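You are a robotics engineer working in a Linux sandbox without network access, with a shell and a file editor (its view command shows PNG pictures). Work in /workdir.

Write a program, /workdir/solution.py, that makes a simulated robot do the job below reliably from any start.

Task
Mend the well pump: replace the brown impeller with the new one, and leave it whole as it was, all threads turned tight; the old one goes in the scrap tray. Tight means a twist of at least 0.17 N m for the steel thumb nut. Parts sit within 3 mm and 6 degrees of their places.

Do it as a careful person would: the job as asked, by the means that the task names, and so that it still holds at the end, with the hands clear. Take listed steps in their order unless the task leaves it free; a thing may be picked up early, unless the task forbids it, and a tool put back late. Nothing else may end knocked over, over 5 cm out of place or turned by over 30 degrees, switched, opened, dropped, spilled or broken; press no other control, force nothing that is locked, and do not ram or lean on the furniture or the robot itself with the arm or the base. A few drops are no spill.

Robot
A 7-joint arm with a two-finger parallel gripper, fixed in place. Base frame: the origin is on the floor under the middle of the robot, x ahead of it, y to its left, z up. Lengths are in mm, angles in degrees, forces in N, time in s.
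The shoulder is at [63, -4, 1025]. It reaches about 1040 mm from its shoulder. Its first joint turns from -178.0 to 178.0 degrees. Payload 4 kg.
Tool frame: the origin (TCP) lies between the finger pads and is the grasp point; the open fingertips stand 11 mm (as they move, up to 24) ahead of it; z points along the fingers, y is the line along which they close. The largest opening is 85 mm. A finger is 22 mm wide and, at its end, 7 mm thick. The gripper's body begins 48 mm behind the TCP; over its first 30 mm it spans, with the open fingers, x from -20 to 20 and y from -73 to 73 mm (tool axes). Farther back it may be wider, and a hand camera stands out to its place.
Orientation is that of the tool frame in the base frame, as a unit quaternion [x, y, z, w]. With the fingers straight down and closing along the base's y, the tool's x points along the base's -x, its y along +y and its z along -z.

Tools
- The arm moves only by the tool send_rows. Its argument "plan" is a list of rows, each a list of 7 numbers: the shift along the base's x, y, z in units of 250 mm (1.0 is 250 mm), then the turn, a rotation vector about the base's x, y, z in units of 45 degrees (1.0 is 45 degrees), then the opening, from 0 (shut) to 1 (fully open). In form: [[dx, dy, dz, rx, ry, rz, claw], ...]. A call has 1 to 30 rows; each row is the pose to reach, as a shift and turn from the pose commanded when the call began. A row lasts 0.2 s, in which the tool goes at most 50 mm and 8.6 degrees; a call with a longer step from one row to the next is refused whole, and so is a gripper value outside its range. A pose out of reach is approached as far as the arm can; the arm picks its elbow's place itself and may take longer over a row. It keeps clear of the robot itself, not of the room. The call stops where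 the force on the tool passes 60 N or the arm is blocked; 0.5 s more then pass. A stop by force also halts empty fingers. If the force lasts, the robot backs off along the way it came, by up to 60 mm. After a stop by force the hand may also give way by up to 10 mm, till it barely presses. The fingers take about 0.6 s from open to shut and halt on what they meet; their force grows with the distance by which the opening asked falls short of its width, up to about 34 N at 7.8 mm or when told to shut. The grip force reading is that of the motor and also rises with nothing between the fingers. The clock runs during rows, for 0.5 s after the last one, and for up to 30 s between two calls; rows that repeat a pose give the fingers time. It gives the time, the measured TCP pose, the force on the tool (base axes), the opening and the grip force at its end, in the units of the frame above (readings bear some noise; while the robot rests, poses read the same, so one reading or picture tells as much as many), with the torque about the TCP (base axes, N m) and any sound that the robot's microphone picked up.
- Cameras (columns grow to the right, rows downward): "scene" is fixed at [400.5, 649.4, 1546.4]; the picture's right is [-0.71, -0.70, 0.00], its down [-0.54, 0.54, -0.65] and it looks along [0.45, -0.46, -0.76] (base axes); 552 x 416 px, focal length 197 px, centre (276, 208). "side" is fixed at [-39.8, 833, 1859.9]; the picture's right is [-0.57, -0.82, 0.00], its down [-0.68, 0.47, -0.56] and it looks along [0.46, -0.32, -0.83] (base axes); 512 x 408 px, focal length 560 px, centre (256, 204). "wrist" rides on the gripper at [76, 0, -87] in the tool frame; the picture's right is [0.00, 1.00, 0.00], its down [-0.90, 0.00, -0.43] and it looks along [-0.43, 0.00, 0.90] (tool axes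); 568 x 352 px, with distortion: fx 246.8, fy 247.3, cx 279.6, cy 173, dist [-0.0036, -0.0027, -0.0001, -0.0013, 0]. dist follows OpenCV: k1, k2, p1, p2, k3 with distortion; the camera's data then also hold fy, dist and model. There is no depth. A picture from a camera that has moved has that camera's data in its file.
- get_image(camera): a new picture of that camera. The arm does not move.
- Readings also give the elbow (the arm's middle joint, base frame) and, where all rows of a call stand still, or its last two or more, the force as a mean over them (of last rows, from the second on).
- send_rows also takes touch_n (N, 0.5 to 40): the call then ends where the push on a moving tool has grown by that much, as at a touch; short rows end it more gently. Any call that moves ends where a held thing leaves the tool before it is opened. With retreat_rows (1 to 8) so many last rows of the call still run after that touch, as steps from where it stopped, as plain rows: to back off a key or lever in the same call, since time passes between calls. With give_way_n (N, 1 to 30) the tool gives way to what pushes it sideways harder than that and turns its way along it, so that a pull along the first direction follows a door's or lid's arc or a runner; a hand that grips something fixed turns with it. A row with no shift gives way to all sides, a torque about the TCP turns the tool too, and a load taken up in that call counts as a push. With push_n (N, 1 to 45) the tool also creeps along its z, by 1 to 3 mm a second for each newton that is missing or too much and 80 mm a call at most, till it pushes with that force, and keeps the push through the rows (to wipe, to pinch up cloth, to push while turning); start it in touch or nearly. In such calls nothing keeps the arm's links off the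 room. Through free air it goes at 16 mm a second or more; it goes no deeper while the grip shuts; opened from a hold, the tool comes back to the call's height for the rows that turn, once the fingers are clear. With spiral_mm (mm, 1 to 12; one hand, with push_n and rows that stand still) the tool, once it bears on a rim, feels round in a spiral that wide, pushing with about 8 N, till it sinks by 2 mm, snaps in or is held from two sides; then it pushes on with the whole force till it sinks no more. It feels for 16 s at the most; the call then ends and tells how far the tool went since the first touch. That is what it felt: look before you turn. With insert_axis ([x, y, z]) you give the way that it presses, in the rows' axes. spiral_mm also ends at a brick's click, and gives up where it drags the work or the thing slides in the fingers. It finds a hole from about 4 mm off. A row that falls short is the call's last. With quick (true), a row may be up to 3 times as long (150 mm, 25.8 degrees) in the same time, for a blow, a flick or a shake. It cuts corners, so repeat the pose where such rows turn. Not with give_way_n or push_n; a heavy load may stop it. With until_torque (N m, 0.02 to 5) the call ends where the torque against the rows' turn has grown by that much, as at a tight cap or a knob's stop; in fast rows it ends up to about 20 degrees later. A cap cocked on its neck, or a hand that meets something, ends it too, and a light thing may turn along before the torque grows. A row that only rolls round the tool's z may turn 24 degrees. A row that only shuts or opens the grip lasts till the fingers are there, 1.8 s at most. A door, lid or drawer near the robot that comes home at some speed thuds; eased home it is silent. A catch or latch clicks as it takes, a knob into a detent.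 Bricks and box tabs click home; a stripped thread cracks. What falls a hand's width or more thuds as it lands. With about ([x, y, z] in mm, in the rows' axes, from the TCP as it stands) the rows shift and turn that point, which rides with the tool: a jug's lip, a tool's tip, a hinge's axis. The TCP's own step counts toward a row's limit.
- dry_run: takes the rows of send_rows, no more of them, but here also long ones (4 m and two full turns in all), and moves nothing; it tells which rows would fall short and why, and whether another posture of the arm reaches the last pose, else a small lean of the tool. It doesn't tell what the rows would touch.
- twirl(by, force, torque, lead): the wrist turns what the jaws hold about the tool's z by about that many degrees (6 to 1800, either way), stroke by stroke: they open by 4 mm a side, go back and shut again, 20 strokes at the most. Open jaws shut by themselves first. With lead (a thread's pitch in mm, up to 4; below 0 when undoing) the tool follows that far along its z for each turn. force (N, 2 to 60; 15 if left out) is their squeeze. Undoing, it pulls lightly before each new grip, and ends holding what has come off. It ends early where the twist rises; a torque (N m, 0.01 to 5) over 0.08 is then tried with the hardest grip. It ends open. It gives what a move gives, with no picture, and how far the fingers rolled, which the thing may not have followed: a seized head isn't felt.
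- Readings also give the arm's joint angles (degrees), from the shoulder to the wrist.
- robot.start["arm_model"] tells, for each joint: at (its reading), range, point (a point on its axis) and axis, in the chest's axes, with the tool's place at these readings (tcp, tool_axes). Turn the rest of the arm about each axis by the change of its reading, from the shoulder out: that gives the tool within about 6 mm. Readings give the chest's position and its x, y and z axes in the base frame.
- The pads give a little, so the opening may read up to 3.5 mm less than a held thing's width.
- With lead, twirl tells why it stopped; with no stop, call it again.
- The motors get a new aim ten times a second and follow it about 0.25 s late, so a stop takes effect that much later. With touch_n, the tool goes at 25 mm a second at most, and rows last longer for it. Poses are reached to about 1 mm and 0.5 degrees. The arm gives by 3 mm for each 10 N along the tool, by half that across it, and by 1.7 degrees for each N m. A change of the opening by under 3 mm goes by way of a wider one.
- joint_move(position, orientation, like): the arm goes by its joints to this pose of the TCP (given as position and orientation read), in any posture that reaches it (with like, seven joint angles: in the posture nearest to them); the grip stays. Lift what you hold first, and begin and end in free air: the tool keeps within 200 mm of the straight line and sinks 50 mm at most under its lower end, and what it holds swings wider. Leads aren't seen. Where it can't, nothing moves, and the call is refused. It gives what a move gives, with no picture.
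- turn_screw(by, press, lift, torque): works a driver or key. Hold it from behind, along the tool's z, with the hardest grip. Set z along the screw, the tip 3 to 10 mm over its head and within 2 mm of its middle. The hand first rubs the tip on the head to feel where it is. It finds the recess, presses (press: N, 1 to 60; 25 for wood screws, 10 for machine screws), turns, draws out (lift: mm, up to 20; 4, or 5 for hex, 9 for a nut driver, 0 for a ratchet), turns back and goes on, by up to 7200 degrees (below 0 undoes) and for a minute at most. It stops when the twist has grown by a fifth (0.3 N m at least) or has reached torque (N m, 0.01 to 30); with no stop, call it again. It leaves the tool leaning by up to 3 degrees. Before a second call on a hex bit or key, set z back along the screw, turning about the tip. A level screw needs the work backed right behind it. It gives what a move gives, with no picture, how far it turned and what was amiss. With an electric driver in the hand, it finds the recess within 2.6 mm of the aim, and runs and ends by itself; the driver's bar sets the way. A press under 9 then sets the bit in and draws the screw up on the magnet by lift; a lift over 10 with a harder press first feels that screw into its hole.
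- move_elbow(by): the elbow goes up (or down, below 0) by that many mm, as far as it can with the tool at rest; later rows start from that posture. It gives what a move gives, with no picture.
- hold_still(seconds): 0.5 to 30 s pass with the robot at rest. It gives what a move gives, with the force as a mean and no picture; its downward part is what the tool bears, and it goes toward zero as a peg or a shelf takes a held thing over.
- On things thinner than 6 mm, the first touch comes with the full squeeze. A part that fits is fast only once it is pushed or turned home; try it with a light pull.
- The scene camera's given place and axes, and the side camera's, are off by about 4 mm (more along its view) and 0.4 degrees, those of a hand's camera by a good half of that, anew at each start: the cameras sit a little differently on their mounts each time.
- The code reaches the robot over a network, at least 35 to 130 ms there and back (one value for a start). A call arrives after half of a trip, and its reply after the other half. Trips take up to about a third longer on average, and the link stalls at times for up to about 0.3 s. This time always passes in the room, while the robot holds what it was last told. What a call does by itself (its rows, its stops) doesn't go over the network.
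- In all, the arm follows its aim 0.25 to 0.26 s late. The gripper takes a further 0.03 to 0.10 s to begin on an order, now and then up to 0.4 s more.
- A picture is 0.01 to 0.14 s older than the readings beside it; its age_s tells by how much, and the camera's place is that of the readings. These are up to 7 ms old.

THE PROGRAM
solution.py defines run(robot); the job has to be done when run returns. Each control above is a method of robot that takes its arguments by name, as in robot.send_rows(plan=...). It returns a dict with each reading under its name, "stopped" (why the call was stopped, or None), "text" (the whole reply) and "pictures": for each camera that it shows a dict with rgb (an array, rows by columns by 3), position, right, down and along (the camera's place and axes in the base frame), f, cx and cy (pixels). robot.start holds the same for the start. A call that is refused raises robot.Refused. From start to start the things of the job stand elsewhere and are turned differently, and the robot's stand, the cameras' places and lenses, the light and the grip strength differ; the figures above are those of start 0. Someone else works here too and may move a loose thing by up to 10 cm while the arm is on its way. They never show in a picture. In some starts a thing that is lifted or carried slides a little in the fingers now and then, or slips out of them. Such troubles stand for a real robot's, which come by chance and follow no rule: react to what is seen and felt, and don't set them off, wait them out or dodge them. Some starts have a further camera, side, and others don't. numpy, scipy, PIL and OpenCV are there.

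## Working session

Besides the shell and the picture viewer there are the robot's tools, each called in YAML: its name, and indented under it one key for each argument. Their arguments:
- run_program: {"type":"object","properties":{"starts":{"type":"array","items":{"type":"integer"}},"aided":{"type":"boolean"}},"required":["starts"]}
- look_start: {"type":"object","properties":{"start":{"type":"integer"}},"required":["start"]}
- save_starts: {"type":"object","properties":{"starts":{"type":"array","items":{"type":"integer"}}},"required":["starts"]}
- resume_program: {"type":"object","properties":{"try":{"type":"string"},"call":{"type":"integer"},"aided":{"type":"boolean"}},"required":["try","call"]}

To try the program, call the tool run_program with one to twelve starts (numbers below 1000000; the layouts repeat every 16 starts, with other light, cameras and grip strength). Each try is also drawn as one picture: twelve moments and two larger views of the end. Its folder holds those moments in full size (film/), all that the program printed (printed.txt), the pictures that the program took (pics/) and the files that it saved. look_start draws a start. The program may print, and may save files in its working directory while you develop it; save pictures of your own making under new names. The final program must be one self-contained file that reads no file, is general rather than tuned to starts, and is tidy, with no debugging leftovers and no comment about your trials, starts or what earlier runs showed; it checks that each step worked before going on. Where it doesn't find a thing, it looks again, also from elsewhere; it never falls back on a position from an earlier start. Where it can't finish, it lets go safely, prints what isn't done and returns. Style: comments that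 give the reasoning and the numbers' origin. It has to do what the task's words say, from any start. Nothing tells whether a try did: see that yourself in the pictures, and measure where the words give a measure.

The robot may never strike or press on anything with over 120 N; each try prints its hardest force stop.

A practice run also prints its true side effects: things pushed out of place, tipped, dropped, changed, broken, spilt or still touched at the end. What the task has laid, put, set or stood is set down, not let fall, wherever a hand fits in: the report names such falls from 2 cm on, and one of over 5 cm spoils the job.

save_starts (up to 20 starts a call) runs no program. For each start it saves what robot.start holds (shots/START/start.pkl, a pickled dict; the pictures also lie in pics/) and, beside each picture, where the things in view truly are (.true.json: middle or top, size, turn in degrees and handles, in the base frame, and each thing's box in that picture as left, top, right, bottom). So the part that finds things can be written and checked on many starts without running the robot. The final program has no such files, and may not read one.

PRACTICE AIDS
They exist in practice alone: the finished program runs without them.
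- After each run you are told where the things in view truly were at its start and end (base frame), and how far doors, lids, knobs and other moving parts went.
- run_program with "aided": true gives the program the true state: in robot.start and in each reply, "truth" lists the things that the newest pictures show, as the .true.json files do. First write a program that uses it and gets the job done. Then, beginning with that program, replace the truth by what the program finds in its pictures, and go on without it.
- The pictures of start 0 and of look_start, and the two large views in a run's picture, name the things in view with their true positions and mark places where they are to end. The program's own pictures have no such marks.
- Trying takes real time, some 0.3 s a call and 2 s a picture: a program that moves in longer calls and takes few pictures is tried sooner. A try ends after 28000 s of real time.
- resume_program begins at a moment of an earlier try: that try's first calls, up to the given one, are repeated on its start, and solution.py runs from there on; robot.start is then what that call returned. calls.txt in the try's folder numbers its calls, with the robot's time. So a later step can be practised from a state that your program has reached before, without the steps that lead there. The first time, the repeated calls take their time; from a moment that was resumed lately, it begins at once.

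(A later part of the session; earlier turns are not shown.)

```bash
cd /workdir && cat src/c_view.py src/d_survey.py
```

```text
# ---------------------------------------------------------------- pictures

def pick(image, pixels):
    """The image's values at these (column, row) places, interpolated; 0 outside of it."""
    flat = pixels.reshape(-1, 2).astype(np.float32)
    flat = np.vstack([flat, np.zeros((512 - len(flat) % 512, 2), np.float32)]).reshape(-1, 512, 2)
    values = cv2.remap(image, flat, None, cv2.INTER_LINEAR).reshape(-1, *image.shape[2:])
    return values[:pixels[..., 0].size].reshape(pixels.shape[:-1] + image.shape[2:])


def ramp(value, low, high):
    return np.clip((value - low) / (high - low), 0, 1)


class View:
    """One picture with its camera. mount is the camera's error: a shift and a turn in its axes."""

    FAIR_EDGE = 0.03  # slope of the log brightness per pixel; the grain gives about 0.005

    def __init__(self, picture, mount=np.zeros(6), tool=None, opening=85.0):
        axes = np.array([picture['right'], picture['down'], picture['along']], float).T
        self.told = Pose(picture['position'], Rotation.from_matrix(axes))
        self.focal = np.array([picture['f'], picture.get('fy', picture['f'])])
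        self.centre = np.array([picture['cx'], picture['cy']])
        self.lens = picture.get('dist', np.zeros(5))
        self.tool, self.opening = tool, opening
        self.remount(mount)
        # Most of any picture is grey table and wall, which gives the camera's colour cast.
        rgb = np.asarray(picture['rgb'], np.float32)[..., :3]
        grey = rgb[(np.ptp(rgb, axis=2) < 0.3 * rgb.max(2)) & (rgb.min(2) > 70)]
        cast = np.median(grey / grey.mean(1, keepdims=True), 0) if len(grey) > 500 else np.ones(3)
        self.rgb, self.glare = (rgb / cast).astype(np.float32), ramp(rgb[..., :2].min(2), 205, 225)
        logs = cv2.GaussianBlur(np.log(self.rgb + 25), (0, 0), 0.6)
        gx, gy = (cv2.Scharr(logs, -1, *order) / 32 for order in ((1, 0), (0, 1)))
        self.slopes = np.dstack([(gx * gx).mean(2), (gx * gy).mean(2), (gy * gy).mean(2)])
        self.rough_slopes = cv2.GaussianBlur(self.slopes, (0, 0), 1.5)  # edges that count 2 or 3 pixels off
        self.nearness = np.zeros(rgb.shape[:2], np.float32)

    def remount(self, mount):
        self.camera = self.told * Pose(mount[:3], spin(mount[3:]))

    def pixels(self, points):
        seen = (np.asarray(points, float) - self.camera.place) @ self.camera.turn.as_matrix()
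        x, y = (np.clip(seen[..., k] / np.maximum(seen[..., 2], 1), -2, 2) for k in (0, 1))
        k1, k2, p1, p2, k3 = self.lens
        r = x * x + y * y
        gain = 1 + r * (k1 + r * (k2 + r * k3))
        bent = np.stack([x * gain + 2 * p1 * x * y + p2 * (r + 2 * x * x),
                         y * gain + 2 * p2 * x * y + p1 * (r + 2 * y * y)], -1)
        return bent * self.focal + self.centre

    def within(self, pixels):
        return ((pixels > 3) & (pixels < np.array(self.rgb.shape[1::-1]) - 4)).all(-1)

    def cover(self, points):
        """Take note of things that stand in the picture, given as points on their skins."""
        pixels = self.pixels(points)
        inside = self.within(pixels)
        columns, rows = np.rint(pixels[inside]).astype(int).T
        self.nearness[:] = 0
        np.maximum.at(self.nearness, (rows, columns),
                      1 / np.linalg.norm(points[inside] - self.camera.place, axis=1))
        self.nearness = cv2.dilate(self.nearness, np.ones((7, 7), np.uint8))

    def shows(self, points):
        """Which points are in the picture, and not behind those things or the robot's own hand."""
        pixels = self.pixels(points)
        distance = np.linalg.norm(points - self.camera.place, axis=-1)
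        clear = self.within(pixels) & (pick(self.nearness, pixels) * (distance - 8) < 1)
        if self.tool is None:
            return clear
        half, tip = self.opening / 2, fingertip(self.opening)
        boxes = [([-22, -45, -90], [22, 45, -43])]  # the palm
        for side in (-1, 1):  # each pad and its links, a little over their size
            for x, near, far, low in ((12.5, half - 0.3, half + 10, tip + 1.5),
                                      (16, half + 2, half + 21, tip - 20),
                                      (21, min(half, 5), 75, tip - 40)):
                boxes.append(([-x, min(side * near, side * far), -60],
                              [x, max(side * near, side * far), low]))
        into = self.tool.inverse()
        eye = into(self.camera.place)
        sight = into(points) - eye + 1e-9
        for corners in boxes:
            a, b = ((np.array(corner) - eye) / sight for corner in corners)
            enter, leave = np.minimum(a, b).max(-1), np.maximum(a, b).min(-1)
            clear &= (enter > leave) | (enter > 1) | (leave < 0)
        return clear

    def tint(self, name):
        """How well each pixel has one of the job's colours, from 0 to 1."""
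        r, g, b = np.moveaxis(self.rgb / (self.rgb.sum(2, keepdims=True) + 30), 2, 0)
        green = (g - b) / (np.abs(r - b) + 0.01)  # 0 for red, 1 for yellow
        return {'blue': lambda: ramp(b - r, 0.08, 0.16) * ramp(g - r, 0.03, 0.07),
                'red': lambda: ramp(r - g, 0.07, 0.13) * ramp(green, 0.25, 0.15),
                'brown': lambda: ramp(r - b, 0.1, 0.2) * ramp(green, 0.15, 0.25) * ramp(green, 0.6, 0.5),
                'brass': lambda: ramp(r - b, 0.1, 0.2) * ramp(green, 0.45, 0.55)}[name]().astype(np.float32)

    def bare(self, seeds):
        """The pixels of bare table: the smooth patches of one hue that hold many of the seeds."""
        logs = cv2.GaussianBlur(np.log(self.rgb + 25), (0, 0), 1.2)
        slope = np.hypot(*(np.abs(cv2.Scharr(logs, -1, *order)).mean(2) / 32 for order in ((1, 0), (0, 1))))
        hue = cv2.GaussianBlur(logs[..., ::2] - logs[..., 1:2], (0, 0), 2)
        smooth = slope < 0.014  # soft shadows stay under this
        columns, rows = self.pixels(seeds[self.shows(seeds)]).astype(int).T
        rows, columns = rows[smooth[rows, columns]], columns[smooth[rows, columns]]
        if len(rows) < 20:
            return np.zeros(smooth.shape, np.float32)
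        smooth &= np.linalg.norm(hue - np.median(hue[rows, columns], 0), axis=2) < 0.045
        patches, count = ndimage.label(ndimage.binary_opening(smooth, iterations=2))
        votes = np.bincount(patches[rows, columns], minlength=count + 1)
        votes[0] = 0
        return (votes > 0.2 * votes.max())[patches].astype(np.float32)

    def edge(self, pixels, normals, rough=False):
        """The picture's slope across an edge that is thought to be here, and along it."""
        xx, xy, yy = np.moveaxis(pick(self.rough_slopes if rough else self.slopes, pixels), -1, 0)
        across = xx * normals[..., 0] ** 2 + 2 * xy * normals.prod(-1) + yy * normals[..., 1] ** 2
        return np.sqrt(np.maximum(across, 0)), np.sqrt(np.maximum(xx + yy - across, 0))

    def outline(self, shape, pose):
        """The shape's edge points as it would stand at pose, and their normals in the picture."""
        points, ways = shape.outline(pose.inverse()(self.camera.place))
        points, ways = pose(points), pose.turn.apply(ways)
        ways = self.pixels(points + ways) - self.pixels(points)
        return points, ways[:, ::-1] * [1, -1] / (np.linalg.norm(ways, axis=1)[:, None] + 1e-9)

    def match(self, shape, pose, shifts, rough=False):
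        """For each shift of the pose: how much of the shape's outline is there, from 0 to 1."""
        points, normals = self.outline(shape, pose)
        shown = np.flatnonzero(self.shows(points))
        if len(shown) < 8:
            return np.zeros(len(shifts))
        used = shown[::max(1, len(shown) // 50)] if rough else shown
        across, along = self.edge(self.pixels(points[used] + shifts[:, None]), normals[used], rough)
        sharp = np.maximum(across - 1.5 * along, 0)
        # What is mostly hidden can't score well.
        return (sharp / (sharp + self.FAIR_EDGE)).mean(1) * min(1, len(shown) / (0.6 * len(points)))

    def pulls(self, shape, posed, amounts, window):
        """For the outline's points at posed(amounts): how far off the nearest edge is, how well
        that is seen, and how the six amounts move them toward it (all in pixels)."""
        points, normals = self.outline(shape, posed(amounts))
        shown = self.shows(points)
        points, normals, offsets = points[shown], normals[shown], np.arange(-24, 25) / 4
        pixels = self.pixels(points)
        across, along = self.edge(pixels[:, None] + normals[:, None] * offsets[:, None], normals[:, None])
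        across = ndimage.gaussian_filter1d(across, 1.6, axis=1)
        peaks = np.maximum(across - along, 0) * (across == ndimage.maximum_filter1d(across, 5, 1))
        peaks[:, np.abs(offsets) >= max(3, 1.2 * window)] = 0
        peaks = peaks / (peaks + self.FAIR_EDGE) * np.exp(-(offsets / window) ** 2 / 2)
        own = posed(amounts).inverse()(points)
        effect = np.stack([((self.pixels(posed(amounts + 0.01 * e)(own)) - pixels) * normals).sum(1)
                           for e in np.eye(6)], 1) / 0.01
        return offsets[peaks.argmax(1)], peaks.max(1), effect


def match(views, shape, pose):
    return search(views, shape, [pose], np.zeros((1, 3)))[0]


def search(views, shape, poses, shifts, rough=False):
    """The best (match, pose) among these poses, each tried with all the shifts."""
    scores = np.mean([[view.match(shape, pose, shifts, rough) for pose in poses] for view in views], 0)
    which, where = np.unravel_index(scores.argmax(), scores.shape)
    return scores.max(), poses[which].shifted(shifts[where])


def fit(views, shape, pose, spread, axes=Rotation.identity(), rough=False):
    """Draw the outline onto the nearest edges. spread tells how far off the pose may be:
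    three shifts and three turns (about the shape's middle) in the given axes."""
    def posed(amounts):
        shift, turn = (axes.apply(x) for x in np.reshape(amounts * spread, (2, 3)))
        return pose.turned(spin(turn), pose(shape.middle)).shifted(shift)

    amounts = np.zeros(6)
    for window in (5, 3.5) * rough + (2.5, 1.8, 1.3, 1.3):
        gaps, trust, effect = map(np.concatenate, zip(*(view.pulls(shape, posed, amounts, window) for view in views)))
        change = np.zeros(6)
        for _ in range(6):
            # Neighbouring points err alike, so each counts as good to only a pixel.
            weighted = effect.T * trust / (1 + ((gaps - effect @ change) / (window / 3)) ** 2)
            change = np.linalg.solve(weighted @ effect + np.eye(6), weighted @ gaps - amounts)
        amounts += change
    return posed(amounts)


class Grid:
    """Square cells on a level plane, round a middle."""

    def __init__(self, middle, reach, cell):
        self.cell, self.corner = cell, np.array(middle[:2]) - reach
        self.x, self.y = np.indices((int(2 * reach / cell) + 1,) * 2) * cell + self.corner[:, None, None]

    def at(self, z):
        return np.dstack([self.x, self.y, np.full(self.x.shape, float(z))])

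    def place(self, index, z):
        return np.array([self.x.flat[index], self.y.flat[index], z])

    def cells(self, points):
        """The rows and columns of the cells under these points."""
        index = np.rint((points[..., :2] - self.corner) / self.cell).astype(int)
        return tuple(np.moveaxis(np.clip(index, 0, len(self.x) - 1), -1, 0))

    def away(self, mask):
        """Each cell's distance from the nearest one in the mask."""
        return ndimage.distance_transform_edt(~mask) * self.cell if mask.any() else np.full(mask.shape, 1e3)

    def off(self, place):
        return np.hypot(self.x - place[0], self.y - place[1])

    def outside(self, pose, long, wide):
        """Each cell's distance from an oblong at this pose (below 0: inside)."""
        over = np.abs(pose.inverse()(self.at(pose.place[2]))[..., :2]) - [long / 2, wide / 2]
        return np.linalg.norm(np.maximum(over, 0), axis=2) + np.minimum(over.max(2), 0)

    def stamp(self, yaw, long, wide, rim=0):
        """A filter for the mean over an oblong, or with rim (up to 16) over a band that runs round it."""
        small = Grid([0, 0], self.cell * math.ceil((math.hypot(long, wide) / 2 + 32) / self.cell), self.cell)
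        gap = small.outside(upright([0, 0, 0], yaw), long, wide)
        weights = np.abs(gap - rim) <= rim / 2 if rim else ramp(gap, self.cell / 2, -self.cell / 2)
        return (weights / weights.sum()).astype(np.float32)


def spot_pump(views, grid, heights, yaws):
    """The best (score, pose) for a blue plate with a brass bar high over it. The leaflet's
    drawings have both colours too, but not at both heights."""
    tints = [(view.tint('blue'), view.tint('brass')) for view in views]
    found = []
    stamps = [(grid.stamp(yaw, *PLATE[:2]), grid.stamp(yaw, *PLATE[:2], rim=16), grid.stamp(yaw, 90, 30))
              for yaw in yaws]
    for z in heights:
        planes = [(pick(blue, view.pixels(grid.at(z + PLATE[2]))),
                   pick(brass, view.pixels(grid.at(z + NUT_SEAT))))
                  for view, (blue, brass) in zip(views, tints)]
        for yaw, (plate, band, bar) in zip(yaws, stamps):
            score = np.mean([np.sqrt(np.maximum(cv2.filter2D(blue, -1, plate) - cv2.filter2D(blue, -1, band), 0)
                                     * np.maximum(cv2.filter2D(brass, -1, bar), 0))
                             for blue, brass in planes], 0)
            found.append((score.max(), upright(grid.place(score.argmax(), z), yaw)))
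    return best(found)


def calibrate(views, pump):
    """Find the hand camera's mounting error and the pump's pose together, from the round marks
    that several views share. Gives (mount, pose, the marks' miss in pixels)."""
    screws = [(SCREW, np.array(place, float)) for place in SCREWS]
    tops = [(NUT, np.array([u, 0.0, NUT_SEAT])) for u in (-ROD_SPAN, ROD_SPAN)]
    tops.append((SPOUT, np.array([0.0, 0.0, HEAD_SEAT + HEAD.height - SPOUT.height])))
    body = np.vstack([HEAD.cloud + HEAD_SEAT * UP, SLEEVE.cloud + SLEEVE_SEAT * UP]
                     + [NUT.cloud + place for _, place in tops[:2]])
    state = np.r_[np.zeros(6), pump.place, pump.yaw]
    spread = np.array([2.5] * 3 + [0.3] * 3)  # how far such a camera is said to be off

    def apply(state):
        for view in views:
            view.remount(state[:6])
        return upright(state[6:9], state[9])

    def misses(state):
        pose = apply(state)
        return np.ravel([view.pixels(pose(mark)) - pixel for view, mark, pixel in sightings])

    # The screws stand alone on the blue, so they can be told from far off; the rest follows.
    for marks, reach in ((screws, 12), (screws + tops, 4), (screws + tops, 1)):
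        pump, sightings = apply(state), []
        for view in views:
            view.cover(pump(body))
            for shape, place in marks:
                score, pose = search([view], shape, [pump * Pose(place)], lattice(0.7, reach, reach, 0))
                if score > 0.45:
                    top = shape.height * UP
                    pose = fit([view], shape, pose, [1, 1, 0, 0, 0, 0])
                    sightings.append((view, place + top, view.pixels(pose(top))))
        if len(sightings) < 6:
            return np.zeros(6), pump, math.inf
        for scale in (3, 1, 0.3):
            state = least_squares(lambda s: np.r_[misses(s), 0.3 * s[:6] / spread], state,
                                  loss='cauchy', f_scale=scale).x
    miss = np.linalg.norm(misses(state).reshape(-1, 2), axis=1)
    # Of the marks in all views, a dozen must agree.
    return state[:6], apply(state), np.sort(miss)[11] if len(miss) > 11 else math.inf
```

```bash
cd /workdir && cat src/e_hand.py
```

```text
# ---------------------------------------------------------------- the arm

def hand_down(place, yaw):
    """The tool with its fingers straight down; yaw is the way that its camera looks."""
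    return Pose(place, spin(yaw * UP) * Rotation.from_quat([0, 1, 0, 0]))


def facing(tool):
    """The yaw of a tool, also of one that leans."""
    return heading(tool.turn.apply([0, 1, 0])) - 90


def lean(tool):
    return 180 - tool.tilt


def hand_balls(opening):
    """The hand and the wrist as balls (x, y, z, radius) in the tool's axes."""
    half, tip = opening / 2, fingertip(opening)
    balls = [(0, y, -67, 22) for y in (-53, -27, 0, 27, 53)]                      # the palm
    balls += [(x, y, -98, 24) for x, y in ((0, -48), (0, 48), (-22, -20), (-22, 20), (22, -20), (22, 20))]
    balls += [(58, 0, -96, 26), (82, 0, -96, 26), (30, 0, -147, 32), (62, -22, -147, 28), (62, 22, -147, 28)]  # cameras
    balls += [(0, 0, z, 50) for z in range(-150, -351, -50)]                      # the wrist
    for side in (-1, 1):                                                          # pads, then links
        balls += [(x, side * (half + 3.5), tip - back, 3.7) for x in (-7.5, 0, 7.5) for back in (3.7, 11, 18)]
        balls += [(x, side * (half + 8), tip - back, 6) for x in (-5, 5) for back in (12, 21)]
        balls += [(x, side * (half + 11), tip - back, 10) for x in (-6, 6) for back in (30, 42)]
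        balls += [(0, side * (half + 18), -40, 20)]
    return np.array(balls, float)


def lowest(tool, opening):
    """The height of the hand's lowest point, less a margin for what its balls leave out."""
    balls = hand_balls(opening)
    return (tool(balls[:, :3])[:, 2] - 1.35 * balls[:, 3]).min()


class Arm:
    """The arm's model, which tells beforehand what its joints will do."""

    def __init__(self, start):
        model = start['arm_model']
        self.at, self.axes, self.limits = (np.array(model[key], float) for key in ('at', 'axis', 'range'))
        self.points = np.array(model['point']) + start['chest position']
        self.tcp, self.tool_axes = np.array(model['tcp']) + start['chest position'], np.transpose(model['tool_axes'])
        self.shoulder = np.array([*self.points[0, :2], self.points[1, 2]])

    def links(self, joints):
        """The tool's place and axes at these joint angles, and each joint's place and axis."""
        turn, shift, points, axes = np.eye(3), np.zeros(3), [], []
        for point, axis, angle in zip(self.points, self.axes, np.radians(joints - self.at)):
            points.append(turn @ point + shift)
            axes.append(turn @ axis)
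            turn = turn @ cv2.Rodrigues(axis * angle)[0]
            shift = points[-1] - turn @ point
        return turn @ self.tcp + shift, turn @ self.tool_axes, np.array(points), np.array(axes)

    def follow(self, joints, path):
        """The joint angles and the elbow's place along a path. The joints move no more than they must."""
        for goal in path:
            place, turn, points, axes = self.links(joints)
            effect = np.r_[np.cross(axes, place - points).T / 1000, axes.T]
            miss = np.r_[(goal.place - place) / 1000, cv2.Rodrigues(goal.turn.as_matrix() @ turn.T)[0].ravel()]
            joints = joints + np.degrees(effect.T @ np.linalg.solve(effect @ effect.T + 1e-4 * np.eye(6), miss))
            yield joints, points[3]


class Hand:
    """Moves the tool. Rows count from the pose last commanded, so that one is kept in aim."""

    TWIST = 150  # the last joint ends at 175 degrees
    UPPER_ARM, FOREARM, WRIST = 421, 315, 310  # from the shoulder to the TCP, by the arm's model
    REACH = 725  # from the shoulder to the wrist, with the elbow still a little bent

    def __init__(self, robot):
        self.robot, self.now = robot, robot.start
        self.arm = Arm(robot.start)
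        self.shoulder = self.arm.shoulder
        self.aim, self.asked = self.pose, 85.0
        self.mount = np.zeros(6)
        self.load = None  # the part that is in the fingers

    @property
    def pose(self):
        return Pose(self.now['position'], Rotation.from_quat(self.now['orientation']))

    @property
    def opening(self):
        return self.now['opening']

    def bearing(self, place):
        return heading(place - self.shoulder)

    def twist(self, tool):
        """About where the last joint stands for this pose; 0 with the camera on the far side."""
        return wrap(facing(tool) - self.bearing(tool.place) + 180)

    def twisted(self, place, twist):
        return hand_down(place, self.bearing(place) + 180 + twist)

    def reaches(self, tool):
        """Whether the arm gets there with its elbow up, and its wrist neither straight nor at an end."""
        out = tool([0, 0, -self.WRIST]) - self.shoulder
        span = length(out)
        if not 320 < span <= self.REACH:
            return False
        dip = math.acos((span ** 2 + self.FOREARM ** 2 - self.UPPER_ARM ** 2) / (2 * span * self.FOREARM))
        forearm = spin(math.degrees(dip) * level(heading(out) + 90)).apply(out / span)
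        return (25 < between(forearm, tool.axis) < 112
                and between(np.cross(tool.axis, forearm), tool.turn.apply([0, 1, 0])) <= self.TWIST + 1)

    def within_reach(self, place):
        """The place, drawn in toward the robot as far as a hand that points down needs."""
        out = place - self.shoulder
        most = math.sqrt(max((self.REACH - 5) ** 2 - (out[2] + self.WRIST) ** 2, 1))
        return place - out * [1, 1, 0] * max(0, 1 - most / length(out[:2]))

    def send(self, steps, opening=None, **options):
        """Run rows of (shift, rotation vector). Tells whether they ran to their end."""
        self.asked = self.asked if opening is None else min(opening, 85)
        self.now = self.robot.send_rows(
            plan=[[*map(float, np.r_[shift / 250, turn / 45, self.asked / 85])] for shift, turn in steps],
            **options)
        shift, turn = steps[-1]
        self.aim = Pose(self.aim.place + shift, spin(turn) * self.aim.turn)
        short = self.now['stopped'] or 'out of reach' in self.now['text']
        if short or 'push_n' in options:
            self.aim = self.pose
        if self.load and self.opening < self.load.gripped - 3:
            # The part has gone, or it has slid to where it is thinner. Let the fingers come to rest.
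            self.now = self.robot.hold_still(seconds=1)
            if self.opening < 6:
                raise Lost
            self.load.gripped = self.opening
        return not short

    def path(self, start, goal, joint, step=45):
        """The rows' poses on a straight line, turning the way round that spares the last joint, which
        stands at about this angle. Leaning swings the whole arm, so that goes at half speed."""
        turn = (self.twist(goal) - joint - wrap(self.twist(start) - joint)
                + wrap(self.bearing(goal.place) - self.bearing(start.place)))
        if abs(self.twist(goal)) > self.TWIST + 15:
            turn = wrap(turn)
        tip = (spin(-turn * UP) * goal.turn * start.turn.inv()).as_rotvec(degrees=True)
        count = math.ceil(max(length(goal.place - start.place) / step, (abs(turn) + 2 * length(tip)) / 8.3, 1))
        return [Pose(start.place + (goal.place - start.place) * t, spin(turn * t * UP) * spin(tip * t) * start.turn)
                for t in np.arange(1, count + 1) / count]

    def elbows(self, goal, height):
        """Where the elbow goes if the hand crosses at this height, leans, and comes down to the goal.
        None if a joint nears its end, or the wrist nearly straightens, which makes the arm swing wildly."""
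        joints, over = np.array(self.now['joint angles']), Pose([*goal.place[:2], height], goal.turn)
        down = hand_down(self.within_reach(over.place), facing(goal))
        path = (self.path(self.aim, down, joints[6])[::-2][::-1] + self.path(down, over, self.twist(down))
                + self.path(over, goal, self.twist(goal)))
        joints, elbows = map(np.array, zip(*self.arm.follow(joints, path)))
        low, high = self.arm.limits.T
        return elbows if (joints > low + 3).all() and (joints < high - 1).all() and joints[:, 5].min() > 25 else None

    def move(self, goal, opening=None, step=45, rest=0, **options):
        """Straight to the goal. Tells whether the rows ran to their end."""
        path = self.path(self.aim, goal, self.now['joint angles'][6], step)
        batch = 20  # rows; their rotation vectors must stay under half a turn
        while path:
            steps = [(p.place - self.aim.place, (p.turn * self.aim.turn.inv()).as_rotvec(degrees=True))
                     for p in path[:batch]]
            path = path[batch:]
            if not self.send(steps + steps[-1:] * (0 if path else rest), opening, **options):
                # A slip that is already known of may still stop the next call.
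                return 'left the tool' in (self.now['stopped'] or '') and self.move(goal, opening, step, rest, **options)
        return True

    def settle(self):
        """Put the aim right, in free air. Half of the miss is taken for its error; the rest is
        the joints' friction, which leaves the tool up to a millimetre off, each time another way."""
        miss = (self.pose.turn * self.aim.turn.inv()).as_rotvec(degrees=True)
        self.aim = Pose((self.aim.place + self.pose.place) / 2, spin(miss / 2) * self.aim.turn)

    def fly(self, goal, opening=None, step=45):
        """Through free air, to rest at the goal. A load goes at half speed, so as not to be flung."""
        for _ in range(2):
            self.move(goal, opening, min(step, 22) if self.load else step, rest=1)
            if length(self.pose.place - goal.place) < 4 or 'out of reach' in self.now['text']:
                return
            self.aim = self.pose
        if length(self.pose.place - goal.place) > 8:
            raise Failed('the arm is held up')

    def rise(self, by, step=12, **options):
        return self.move(self.aim.shifted(by * UP), step=step, **options)

    def creep(self, goal, stops, back=UP):
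        """To the goal by way of stops so far back from it. Tells whether nothing was touched."""
        for stop in stops:
            if not self.move(goal.shifted(stop * back), step=5, touch_n=8):
                return False
            self.settle()
        return True

    def roll(self, angle, rise=0.0, step=12, **options):
        """Turn about the tool's axis, anticlockwise from above, and rise meanwhile."""
        count = math.ceil(abs(angle) / step)
        return self.send([(-self.aim.axis * rise * t, -self.aim.axis * angle * t)
                          for t in np.arange(1, count + 1) / count], **options)

    def fingers(self, opening):
        if opening:
            self.load = None
        self.send([(np.zeros(3), np.zeros(3))], opening)

    def look(self):
        picture = self.robot.get_image(camera='wrist')['pictures']['wrist']
        return View(picture, self.mount, self.pose, self.opening)
```

```bash
cd /workdir && cat src/f_bench.py
```

```text
# ---------------------------------------------------------------- the table and what is on it

SURE = 0.5     # the match of a part that is in plain view; other things give under 0.45
LIKELY = 0.35  # will do where the part is expected, or where nothing better is found
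GAPE = 14      # by which the fingers open wider than what they go round
HOVER = 45     # back from a grip: the part shows whole between the open fingers
ROOM = 400     # half the table's width; farther from the pump there may be walls
SWING = 38     # the same as an angle at the shoulder, which is about 500 mm from the table's near half


class Part:
    """A loose thing, and what is known of it. seat is its pose in the pump."""

    # The TCP's height over the underside in the plain grip from above, in which the tips end 2 to
    # 4 mm over whatever is under them. Then the waists (height, width) by which it can be held;
    # the plain grip is on the first.
    GRIPS = {NUT: (28, [(9.5, 23.5)]), HEAD: (46.5, [(28, 32), (45, 26), (16, 56)]), SLEEVE: (81, [(58, 54)]),
             DIFFUSER: (26, [(9, 46)]), IMPELLER: (33.5, [(14, 16), (4, 38)]), TRAY: (0, [(0, 0)])}
    # The ways (tilt, roll about its own axis) in which it lies still on a plane, by its convex hull.
    RESTS = {NUT: [(0, 0), (42, 0), (90, 0), (180, 0)], SLEEVE: [(0, 0), (90, 0)],
             DIFFUSER: [(0, 0), (90, 0), (180, 0)], IMPELLER: [(0, 0), (90, 0), (138, 0), (180, 0)],
             HEAD: [(0, 0), (70, 90), (90, 90), (114, 90), (147, 0), (180, 0)]}

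    def __init__(self, name, shape, seat=None, colour=None):
        self.name, self.shape, self.colour = name, shape, colour
        self.hold, self.waists = self.GRIPS[shape]
        self.width = self.waists[0][1]
        self.seat = self.pose = seat  # pose is None while it is carried or lost
        self.held = None              # its pose in the tool's axes
        self.gripped = self.width     # the opening that was read on it
        self.yaw = None               # the tool's yaw when it was taken from the pump
        self.laid_out = seat is None  # whether it stands where a person put it


class Bench:
    """A map of the table round the pump: where it is bare, and what stands on it."""

    def __init__(self, pump, hand):
        self.pump, self.hand, self.z = pump, hand, pump.place[2]
        self.grid = Grid(pump.place, 480, 4)
        self.top = np.zeros(self.grid.x.shape, bool)  # the cells that are known to be table
        self.lumps = np.zeros(self.grid.x.shape, bool)  # those where something unknown lies
        self.tray = Part('scrap tray', TRAY)
        self.things = [self.tray]

    def solids(self, skip=None):
        """(shape, pose) of all that is known."""
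        poses = [self.hand.pose * thing.held if thing is self.hand.load else thing.pose for thing in self.things]
        return [(BASE, self.pump)] + [(thing.shape, pose) for thing, pose in zip(self.things, poses)
                                      if pose and thing is not skip]

    def skins(self, skip=None):
        return np.vstack([pose(shape.cloud) for shape, pose in self.solids(skip)])

    def stands(self, skip=None):
        """How high the known things stand over each cell."""
        heights, points = np.zeros(self.top.shape), self.skins(skip)
        np.maximum.at(heights, self.grid.cells(points), points[:, 2] - self.z)
        return heights

    def table(self):
        """The cells of the table, with the gaps that things and their shadows leave filled in."""
        grid = self.grid
        return grid.away(grid.away(self.top | (self.stands(self.hand.load) > 0)) > 36) > 37

    def past(self, mask):
        """How far each cell lies past the first one of the mask on the line from the robot to it."""
        grid, shoulder = self.grid, self.hand.shoulder
        sector = np.degrees(np.arctan2(grid.y - shoulder[1], grid.x - shoulder[0])).astype(int) % 360
        radius, first = grid.off(shoulder), np.full(360, 1e4)
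        np.minimum.at(first, sector[mask], radius[mask])
        return radius - first[sector]

    def air(self):
        """The cells between the robot and the table."""
        table = self.table()
        past = self.past(table)
        return ~table & (past < 20) & (past > -1e3)

    def unknown(self):
        """How high something may stand over each cell that is neither table nor air. Next to the
        pump that is the leaflet, which leans away from the robot and rises by under 2 mm in each one."""
        air = self.air()
        unknown = ndimage.binary_opening(~self.table() & ~air, iterations=3)
        return np.where((self.grid.off(self.pump.place) > ROOM) & ~air, 1e3, unknown * (2 * self.past(unknown) + 5))

    def drawn_in(self, place):
        """The nearest place at which the hand has room to turn round. Its camera stands out by 110 mm,
        and the elbow swings by 12 degrees as it turns."""
        out = (place - self.pump.place) * [1, 1, 0]
        place = place - out * max(0, 1 - (ROOM - 115) / (length(out) + 1e-9))
        aside = wrap(self.hand.bearing(place) - self.hand.bearing(self.pump.place))
        return Pose(place).turned(spin((np.clip(aside, 12 - SWING, SWING - 12) - aside) * UP), self.hand.shoulder).place

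    def spares_elbow(self, tool):
        """Whether the elbow, on the way to this pose, keeps to where the room is known to be free:
        close to the shoulder, or toward the pump, or toward a thing that was put out for the robot."""
        hand = self.hand
        elbows = hand.elbows(tool, max(tool.place[2], self.z + 180))
        if elbows is None:
            return False
        ahead = upright(hand.shoulder, hand.bearing(self.pump.place)).inverse()
        laid_out = [heading(ahead(thing.pose.place)) for thing in self.things if thing.pose and thing.laid_out]
        left, right = (max([SWING] + [side * angle + 12 for angle in laid_out]) for side in (1, -1))
        return all(abs(elbow[1]) < 150 or -right < heading(elbow) < left for elbow in ahead(elbows[len(elbows) // 3:]))

    def floors(self):
        """The level grounds over the table: (their cells, how far outside; height; colour)."""
        floors = [(self.grid.outside(self.pump, *PLATE[:2]), PLATE[2], 'blue')]
        if self.tray.pose:
            floors.append((self.grid.outside(self.tray.pose, *TRAY_SIZE) + 3, TRAY_FLOOR, 'red'))
        return floors

    def grounds(self, place):
        """The places under this one on which a thing may lie; two of them near a floor's edge."""
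        gaps = [(outside[self.grid.cells(place)], height) for outside, height, _ in self.floors()]
        heights = [height for gap, height in gaps if gap < 15] + [0] * all(gap > -15 for gap, _ in gaps)
        return [np.array([*place[:2], self.z + height]) for height in heights]

    # ------------------------------------------------------------ keeping the map up

    def in_sight(self, view):
        """The cells that the unknown can't hide from this view."""
        sight = np.linspace(self.grid.at(self.z), view.camera.place, 12)[1:-1]
        return (self.unknown()[self.grid.cells(sight)] < sight[..., 2] - self.z).all(0)

    def chart(self, view):
        """Enter the bare table that the view shows, and the lumps: on the table whatever has sharp
        edges, which shadows have not, and on the plate or in the tray whatever has another colour."""
        grid = self.grid
        view.cover(self.skins())
        gap = grid.outside(self.pump, *PLATE[:2])
        seeds = (grid.away(~self.top) > 20) & self.in_sight(view) if self.top.any() else (gap > 15) & (gap < 70)
        bare = view.bare(grid.at(self.z)[seeds])
        self.top |= ndimage.binary_opening(pick(bare, view.pixels(grid.at(self.z))) > 0.5, iterations=2)
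        sharp = cv2.dilate(ramp(np.sqrt(view.slopes[..., 0] + view.slopes[..., 2]), 0.03, 0.06), np.ones((9, 9)))
        points = grid.at(self.z + 8)
        strange = pick(sharp * (1 - bare), view.pixels(points))
        seen = view.shows(points) & (pick(cv2.dilate(view.nearness, np.ones((9, 9))), view.pixels(points)) == 0)
        for outside, height, colour in self.floors():
            points, inside = grid.at(self.z + height), outside < -3
            strange[inside] = 1 - pick(view.tint(colour), view.pixels(points))[inside]
            seen[inside] = (view.shows(points) & (grid.away(self.stands() > height + 4) > 4))[inside]
        seen = ndimage.binary_erosion(seen & self.in_sight(view))
        seen &= (grid.away(~self.table()) > 10) & (grid.off(self.pump.place) < ROOM - 15)
        self.lumps[seen] = (ndimage.uniform_filter(strange * seen, 3) > 0.8)[seen]

    def lump_places(self, near):
        """The middles of the lumps, the nearest first. Even a nut covers ten cells."""
        labels, count = ndimage.label(ndimage.binary_dilation(self.lumps, iterations=2))
        lumps = [self.grid.at(self.z)[self.lumps & (labels == k + 1)] for k in range(count)]
        return sorted((cells.mean(0) for cells in lumps if len(cells) > 4), key=lambda place: length((place - near)[:2]))

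    def lump_at(self, place, otherwise=None):
        """The middle of the lump that is at this place."""
        return next((lump for lump in self.lump_places(place) if length(lump - place) < 40), otherwise)

    def enter(self, part, pose):
        """The part is known to be there, so it is no lump any more."""
        part.pose = pose
        self.lumps[self.grid.off(pose(part.shape.middle)) < part.shape.radius + 0.6 * part.shape.height] = False

    def take_stock(self, view):
        """Bring the map up to date. If a loose thing is seen to have gone from its place and a lump
        nearby looks like it, someone has moved it."""
        self.track_tray(view)
        self.chart(view)
        for thing in self.things[1:]:
            if thing.pose and thing.pose is not thing.seat and thing.pose.tilt < 8:
                view.cover(self.skins(thing))
                if view.shows(thing.pose(thing.shape.rims)).mean() > 0.8 and self.check(thing, view)[0] < LIKELY:
                    score, pose = self.find(thing, view, thing.pose.place, 130)
                    if score > SURE:
                        self.enter(thing, pose)

    # ------------------------------------------------------------ telling things

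    def redness(self, view, pose):
        """How much of a tray at this pose is red in the view; None if too little of it shows."""
        view.cover(self.skins(self.tray))
        points = pose(TRAY.cloud[::5])
        shown = view.shows(points)
        return pick(view.tint('red'), view.pixels(points[shown])).mean() if shown.mean() > 0.4 else None

    def track_tray(self, view):
        """Look for the red oblong, unless it is where it was. Tells whether the view shows it."""
        grid, tray = self.grid, self.tray
        before = tray.pose and self.redness(view, tray.pose)
        if before and before > 0.85:
            return True
        red = pick(view.tint('red'), view.pixels(grid.at(self.z + TRAY.height - 8)))
        scores = {yaw: cv2.filter2D(red, -1, grid.stamp(yaw, *TRAY_SIZE) - grid.stamp(yaw, *TRAY_SIZE, rim=8))
                  for yaw in range(0, 180, 6)}
        score, yaw = best((score.max(), yaw) for yaw, score in scores.items())
        if score > 0.6:
            view.cover(self.skins(tray))
            turns = [upright(grid.place(scores[yaw].argmax(), self.z), yaw + turn + across)
                     for turn in range(-8, 9, 2) for across in (0, 90)]
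            pose = fit([view], TRAY, search([view], TRAY, turns, lattice(2, 20, 20, 0), True)[1], [2, 2, 0, 0, 0, 2])
            gain = match([view], TRAY, pose) - (match([view], TRAY, tray.pose) if tray.pose else 0)
            if (self.redness(view, pose) or 0) > 0.8 and gain > 0.1:
                tray.pose = pose
                return True
        return (before or 0) > 0.7

    def looks_like(self, part, view, pose):
        """Whether the thing at this pose has the part's colour."""
        points = pose(part.shape.cloud)
        points = points[view.shows(points)]
        if len(points) < 20:
            return False
        pixels = view.pixels(points)
        if part.colour == 'brass' and pick(view.glare, pixels).mean() > 0.3:  # it mirrors the lamp
            return True
        for colour in ('brown', 'brass', 'red', 'blue'):
            if (pick(view.tint(colour), pixels).mean() > 0.4) != (colour == part.colour):
                return False
        table = self.grid.at(self.z)[self.top & (self.grid.off(pose.place) < 200)]
        table = pick(view.rgb, view.pixels(table[view.shows(table)]))
        shade = np.median(pick(view.rgb, pixels)) / np.median(table) if len(table) else 1
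        # Black plastic that catches the light is nearly as pale as the table.
        return {'white': shade > 0.75, 'black': shade < 0.9}.get(part.colour, True)

    def judge(self, part, views, pose):
        """(match, pose); the match is void if the colour is wrong in every view."""
        return match(views, part.shape, pose) * any(self.looks_like(part, view, pose) for view in views), pose

    def likeliest(self, part, views, found):
        """Of (match, pose) pairs, the one that explains the most. A plain outline matches well where
        a richer one belongs, so each point counts by how much it matches better than chance."""
        def evidence(score, pose):
            # What stands in another thing's place is that thing.
            inside = min(np.quantile(solid.distance((place.inverse() * pose)(part.shape.cloud)), 0.1)
                         for solid, place in self.solids(part))
            points = sum(view.shows(view.outline(part.shape, pose)[0]).sum() for view in views)
            return (score - 0.3) * points if inside > -1.5 or pose is part.seat else -math.inf

        weight, one = best((evidence(*one), one) for one in found if one[0] > 0.3)
        return one if weight > 0 else (0.0, None)

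    def check(self, part, view, reach=4):
        """(match, pose) of the part, close to where it is thought to be. One view can't tell its height."""
        shape, yaws = part.shape, (-4, -2, 0, 2, 4) if part.shape is HEAD or part.pose.tilt > 8 else (0,)
        poses = [part.pose.turned(spin(yaw * UP), part.pose(shape.middle)) for yaw in yaws]
        _, pose = search([view], shape, poses, lattice(1, reach, reach, 0))
        return self.judge(part, [view], fit([view], shape, pose, [1.5, 1.5, 0, 0, 0, 2 * (len(yaws) > 1)]))

    def find(self, part, view, near, reach):
        """The best (match, pose) for the part standing upright, among the lumps within reach of a place."""
        view.cover(self.skins(part))
        return best(self.lying(part, [view], self.grounds(place), [(0, 0)]) for place in self.lump_places(near)
                    if length((place - near)[:2]) < reach)

    def lying(self, part, views, grounds, rests):
        """The best (match, pose) for the part in one of these rests, about one of these places."""
        shape, found = part.shape, []
        size = max(shape.radius, shape.height / 2)
        reach = 10 + max(min(shape.radius, 28), shape.height / 2)  # a lump may be just one end of it
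        for (tilt, roll), ground in itertools.product(rests, grounds):
            # From one yaw to the next, the part's far end moves by 6 mm.
            yaws = np.arange(0, 360 if tilt % 180 else 180 if shape is HEAD else 1, math.degrees(6 / size))
            poses = [shape.resting(spin(yaw * UP) * spin(0, tilt, 0) * spin(roll * UP), ground) for yaw in yaws]
            _, pose = search(views, shape, poses, lattice(2.5, reach, reach, 0), True)
            if shape is HEAD and roll:  # on its round parts it rolls till either ear is down
                rolled = [pose * upright([0, 0, 0], angle) for angle in range(-12, 13, 2)]
                _, pose = search(views, shape, rolled, lattice(1.5, 3, 3, 0), True)
            pose = fit(views, shape, pose, [2, 2, 0, 0, 0, 5 * (len(yaws) > 1)], rough=True)
            found += [self.judge(part, views, pose)]
            if len(views) > 1:  # it may lie askew, against or on something
                score, pose = self.judge(part, views, self.freed(part, views, pose))
                found += [(score - 0.05, pose)]
        return self.likeliest(part, views, found)

    def freed(self, part, views, pose):
        """The pose after a fit in which it may shift and tip any way."""
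        spread = [3, 3, 3, 10, 10, 5 * (part.shape is HEAD)]
        return fit(views, part.shape, pose, spread, pose.turn, rough=True)

    def perched(self, part, views):
        """The best (match, pose) for the part in its seat, on the shaft or a rod, or on top of what is on them."""
        shape, found = part.shape, [self.judge(part, views, part.seat)]
        if found[0][0] > SURE and shape is not NUT:
            return found[0]
        if shape is NUT:
            ears = [self.pump([u, 0, NUT_SEAT]) for u in (-40, 40)]
            found = [self.lying(part, views, ears, Part.RESTS[NUT])]
            feet = [[u, 0, NUT_SEAT] for u in (-ROD_SPAN, ROD_SPAN)] + [[0, 0, HEAD_SEAT + HEAD.height - 6]]
        else:
            feet = [[0, 0, part.seat.place[2] - self.z]] + [[u, 0, 20] for u in (-ROD_SPAN, ROD_SPAN) if shape is not HEAD]
        tips = [spin(0, 0, 0)] + [spin(tilt * level(way)) for tilt in (12, 25, 40) for way in range(0, 360, 45)]
        yaws = (0, -8, 8, -20, 20) if shape is HEAD else (0,)
        for u, _, low in feet:
            for height in np.arange(low, max(ROD_TOP + 5, low + 1), 20) + 9:
                middle = self.pump([u, 0, height]) + shape.middle
                poses = [upright(middle - shape.middle, self.pump.yaw + yaw).turned(tip, middle)
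                         for tip in tips for yaw in yaws]
                _, pose = search(views, shape, poses, lattice(2.5, 15, 15, 10), True)
                flipped = [pose * Pose(shape.height * UP, spin(180, 0, 0))] * (shape is NUT)
                found += [self.judge(part, views, self.freed(part, views, pose)) for pose in [pose] + flipped]
        return self.likeliest(part, views, found)

    def in_hand(self, part, view):
        """How the part sits in the fingers: as it was gripped, or slid down between the pads, or,
        if neither matches, swung about them too."""
        tool, shape = view.tool, part.shape
        was = tool * part.held

        def fitted(poses, shifts, handicap):
            pose = fit([view], shape, search([view], shape, poses, shifts)[1],
                       [0.4, 0.3, 3, 0.5, 1, 2 * (shape is HEAD)], tool.turn)
            return match([view], shape, pose) - handicap, pose

        found = [fitted([was], np.zeros((1, 3)), 0), fitted([was], lattice(0.5, 0, 0, 15), 0.05)]
        if best(found)[0] < LIKELY + 0.05:
            pads = tool([0, 0, fingertip(view.opening) - 6])
            swung = [was.turned(spin(tool.turn.apply([0, angle, 0])), pads) for angle in range(-28, 29, 4)]
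            found.append(fitted(swung, tool.turn.apply(lattice(1, 5, 0, 15)), 0.15))
        _, pose = best(found)
        yaw = 0.0
        if shape is IMPELLER:  # turn it to where the flats of its six-sided bore show
            top = Pose((IMPELLER.height - HUB.height) * UP)
            hubs = [pose * upright(top.place, yaw) for yaw in range(-30, 30, 2)]
            yaw = (pose.inverse() * search([view], HUB, hubs, lattice(0.4, 0.8, 0.8, 0))[1]).yaw
        # One view is good to about 1 mm and 2 degrees; within that, the grip itself tells better.
        if length(pose.place - was.place) < 2 and between(pose.axis, was.axis) < 3.5:
            pose = was
        return tool.inverse() * pose * upright([0, 0, 0], yaw)
```

```bash
cd /workdir && cat src/g_plan.py
```

```text
# ---------------------------------------------------------------- where the hand has room

def stance(part, held, opening):
    """The tool's pose that sets a part, held like this, on the ground at the origin, as nearly
    upright as the hand can lean. A sleeve that would topple from there is laid flat instead."""
    down = hand_down(np.zeros(3), 0).turn
    turns = [Rotation.align_vectors([UP], [(down * held.turn).apply(UP)])[0] * down]
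    turns += [down * spin(0, angle, 0) for angle in range(-45, 61, 5)]

    def option(turn):
        tool = part.shape.resting(turn * held.turn, np.zeros(3)) * held.inverse()
        tilt, drop = (tool * held).tilt, max(0, -lowest(tool, opening))  # the fingers may reach the ground first
        return (tilt + 100 * (part.shape is SLEEVE and 20 < tilt < 85) + 20 * drop + 1e3 * (lean(tool) > 60.5),
                tool.shifted((drop + 0.01) * UP))

    return min(map(option, turns), key=lambda one: one[0])


class Room:
    """Chooses grips and places for one part, by how near the hand comes to everything else."""

    def __init__(self, bench, part):
        self.bench, self.hand, self.grid, self.part = bench, bench.hand, bench.grid, part
        self.solids = [(shape, pose.inverse()) for shape, pose in bench.solids(part)]
        unknown = bench.unknown()  # how far off it is, at every 20 mm of height
        self.off_unknown = np.array([bench.grid.away(unknown > height) for height in range(0, 500, 20)])
        self.off_lumps = bench.grid.away(bench.lumps)

    def crowding(self, tool, opening, held=None):
        """The cost of going to this pose and back: 0 in the open, about 100 at 3 mm from something,
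        and endless if the hand, or the part that it holds, would touch it or can't get there."""
        hover = tool * Pose(-HOVER * UP)
        if lowest(tool, opening) < self.bench.z or not all(map(self.hand.reaches, (tool, hover.shifted(80 * UP)))):
            return math.inf
        balls = hand_balls(opening)
        if held:  # the points of its rims, lifted off the ground on which it is to stand
            rims = tool.inverse()((tool * held)(self.part.shape.rims[::3]) + 8 * UP)
            balls = np.vstack([balls, np.c_[rims, np.full(len(rims), 0.5)]])
        way = [tool, tool * Pose(-HOVER / 2 * UP)] + [pose.shifted(up * UP) for up in (20, 50, 90) for pose in (tool, hover)]
        centres, radii = np.array([pose(balls[:, :3]) for pose in way]), balls[:, 3]
        cells, heights = self.grid.cells(centres), centres[..., 2] - self.bench.z
        gaps = np.min([shape.distance(into(centres)) for shape, into in self.solids], 0) - radii
        storeys = np.clip((heights - radii) // 20, 0, len(self.off_unknown) - 1).astype(int)
        gaps = np.minimum(gaps, self.off_unknown[(storeys, *cells)] - radii)
        if gaps.min() < 0.5 or not self.bench.spares_elbow(hover):
            return math.inf
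        # A lump may be a false one, and is taken to be as high as the small parts are.
        gaps = np.minimum(gaps, np.maximum(np.maximum(self.off_lumps[cells], heights - 25) - radii, 0))
        return (5 * radii * np.exp(-gaps / 6) + 0.3 * np.maximum(radii - self.off_unknown[0][cells], 0)).sum(1).max()

    def effort(self, tool):
        """A small cost for turning the last joint there."""
        return 0.1 * abs(self.hand.twist(tool) - self.hand.twist(self.hand.aim))

    def plain_grip(self):
        """The tool's pose for the plain grip on the part, or None. If there is room, it is the grip
        in which the part was put down, so that it goes back into the pump the way round it was."""
        part, pose = self.part, self.part.pose
        if pose.tilt > 8:
            return None
        same = part.held and part.shape is not NUT
        first = facing(pose * part.held.inverse()) if same else 0
        yaws = pose.yaw + np.array([90, -90]) if part.shape is HEAD else first + np.arange(0, 360, 10)
        tools = [hand_down(pose([0, 0, part.hold - 20]) + 20 * UP, yaw) for yaw in yaws]
        return cheapest([(0.5 * abs(wrap(facing(tool) - first)) if same else self.effort(tool), tool) for tool in tools],
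                        lambda tool: self.crowding(tool, part.width + GAPE))

    def any_grip(self):
        """(tool pose, width) of a grip by a waist, from whichever side there is room, that lets the
        part be set down most nearly upright. The fingers always close across the part's axis."""
        part, shape = self.part, self.part.shape
        poses = [part.pose] + [part.pose * Pose(shape.height * UP, spin(180, 0, 0))] * (shape is SLEEVE)  # ends alike
        options = []
        for pose, roll, angle in itertools.product(poses, range(0, 360, 15), range(-180, 180, 10)):
            if shape is not HEAD:  # a round part has no roll of its own; start from a level closing line
                roll += heading(pose.turn.inv().apply(UP))
            turn = hand_down(np.zeros(3), roll).turn * spin(0, angle, 0)
            tool = pose * Pose(np.zeros(3), turn)
            askew = abs(90 - between(tool.turn.apply([0, 1, 0]), UP))
            if lean(tool) < 61 and askew < 35:
                cost = max(0, angle - 60, -40 - angle) + 0.3 * lean(tool) + 0.2 * min(abs(angle), 60) + 0.7 * askew
                # The waist lies so deep between the pads, and so far off their middle.
                options += [(cost + 2 * (14 - depth) + 2 * abs(aside), (pose, turn, angle, waist, depth, aside))
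                            for waist in part.waists for depth in (3, 6, 10, 14) for aside in (-7, -3.5, 0, 3.5, 7)]

        def grip(option):
            _, turn, _, (height, width), depth, aside = option
            return Pose(height * UP, turn) * Pose([aside, 0, depth - fingertip(width)]), width

        def surcharge(option):
            (own, width), pose, angle = grip(option), option[0], option[2]
            if lowest(pose * own, width) < self.bench.z:
                return math.inf
            # The pads must just touch the part at that waist, and nothing else of the hand may.
            balls = hand_balls(width)
            if not -1.5 < (shape.distance(own(balls[:, :3])) - balls[:, 3]).min() < 1:
                return math.inf
            cost = self.crowding(pose * own, width + GAPE)
            if math.isfinite(cost):
                cost = 0.3 * cost + max(0, stance(part, own.inverse(), width)[0] - max(0, angle - 60, -40 - angle))
            return cost

        option = cheapest(options, surcharge)
        if option is None:
            raise Failed(f'the hand has no room to pick the {part.name} up')
        part.pose = option[0]
        own, width = grip(option)
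        return part.pose * own, width

    def putting(self, places, costs):
        """The tool's pose that sets the held part down at one of these places, or None."""
        part, hand = self.part, self.hand
        _, tool = stance(part, part.held, part.gripped)
        options = []
        for place, cost in zip(places, costs):
            for twist in range(-135, 136, 30):
                # The arm leans the hand best to its side, so a part that needs that is turned to suit.
                wanted = math.copysign(90, twist) if (tool * part.held).tilt + lean(tool) > 20 else hand.twist(hand.aim)
                options.append((cost + 0.2 * abs(twist - wanted), (place, hand.bearing(place) + 180 + twist)))
        chosen = cheapest(options, lambda option: self.crowding(upright(*option) * tool, part.gripped + GAPE, part.held))
        return chosen and upright(*chosen) * tool

    def parking(self, keep_clear):
        """The same for a free place on the table: near the pump, but not near the table's edge, where
        a part that slips would be lost, nor near the places where the hand still has to work."""
        bench, grid, shape = self.bench, self.grid, self.part.shape
        tall = shape.height > 40
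        free = grid.away(~bench.top | (bench.stands(self.part) > 0) | bench.lumps) - min(shape.radius, 28)
        cost = (grid.off(bench.pump.place) + 6 * np.maximum(26 - free, 0)
                + (1 + tall) * np.maximum(190 - grid.away(bench.air()), 0)
                + 2 * np.maximum(grid.off(self.hand.shoulder) - 630, 0))
        for place in keep_clear:
            cost += 4 * np.maximum((130 if tall else 90) - grid.off(place), 0)
        # Nor should the way there lead over the open sleeve, into which a part could fall.
        for place in [pose.place for solid, pose in bench.solids(self.part) if solid is SLEEVE]:
            if length((place - bench.pump.place)[:2]) > 50:
                seen = upright(place, heading(place - bench.pump.place)).inverse()(grid.at(0))
                cost += 3 * (seen[..., 0] > 0) * np.maximum(50 - np.abs(seen[..., 1]), 0)
        fits = (free > 5)[::3, ::3]
        goal = self.putting(grid.at(bench.z)[::3, ::3][fits], cost[::3, ::3][fits])
        if goal is None:
            raise Failed(f'there is no room on the table for the {self.part.name}')
        return goal
```

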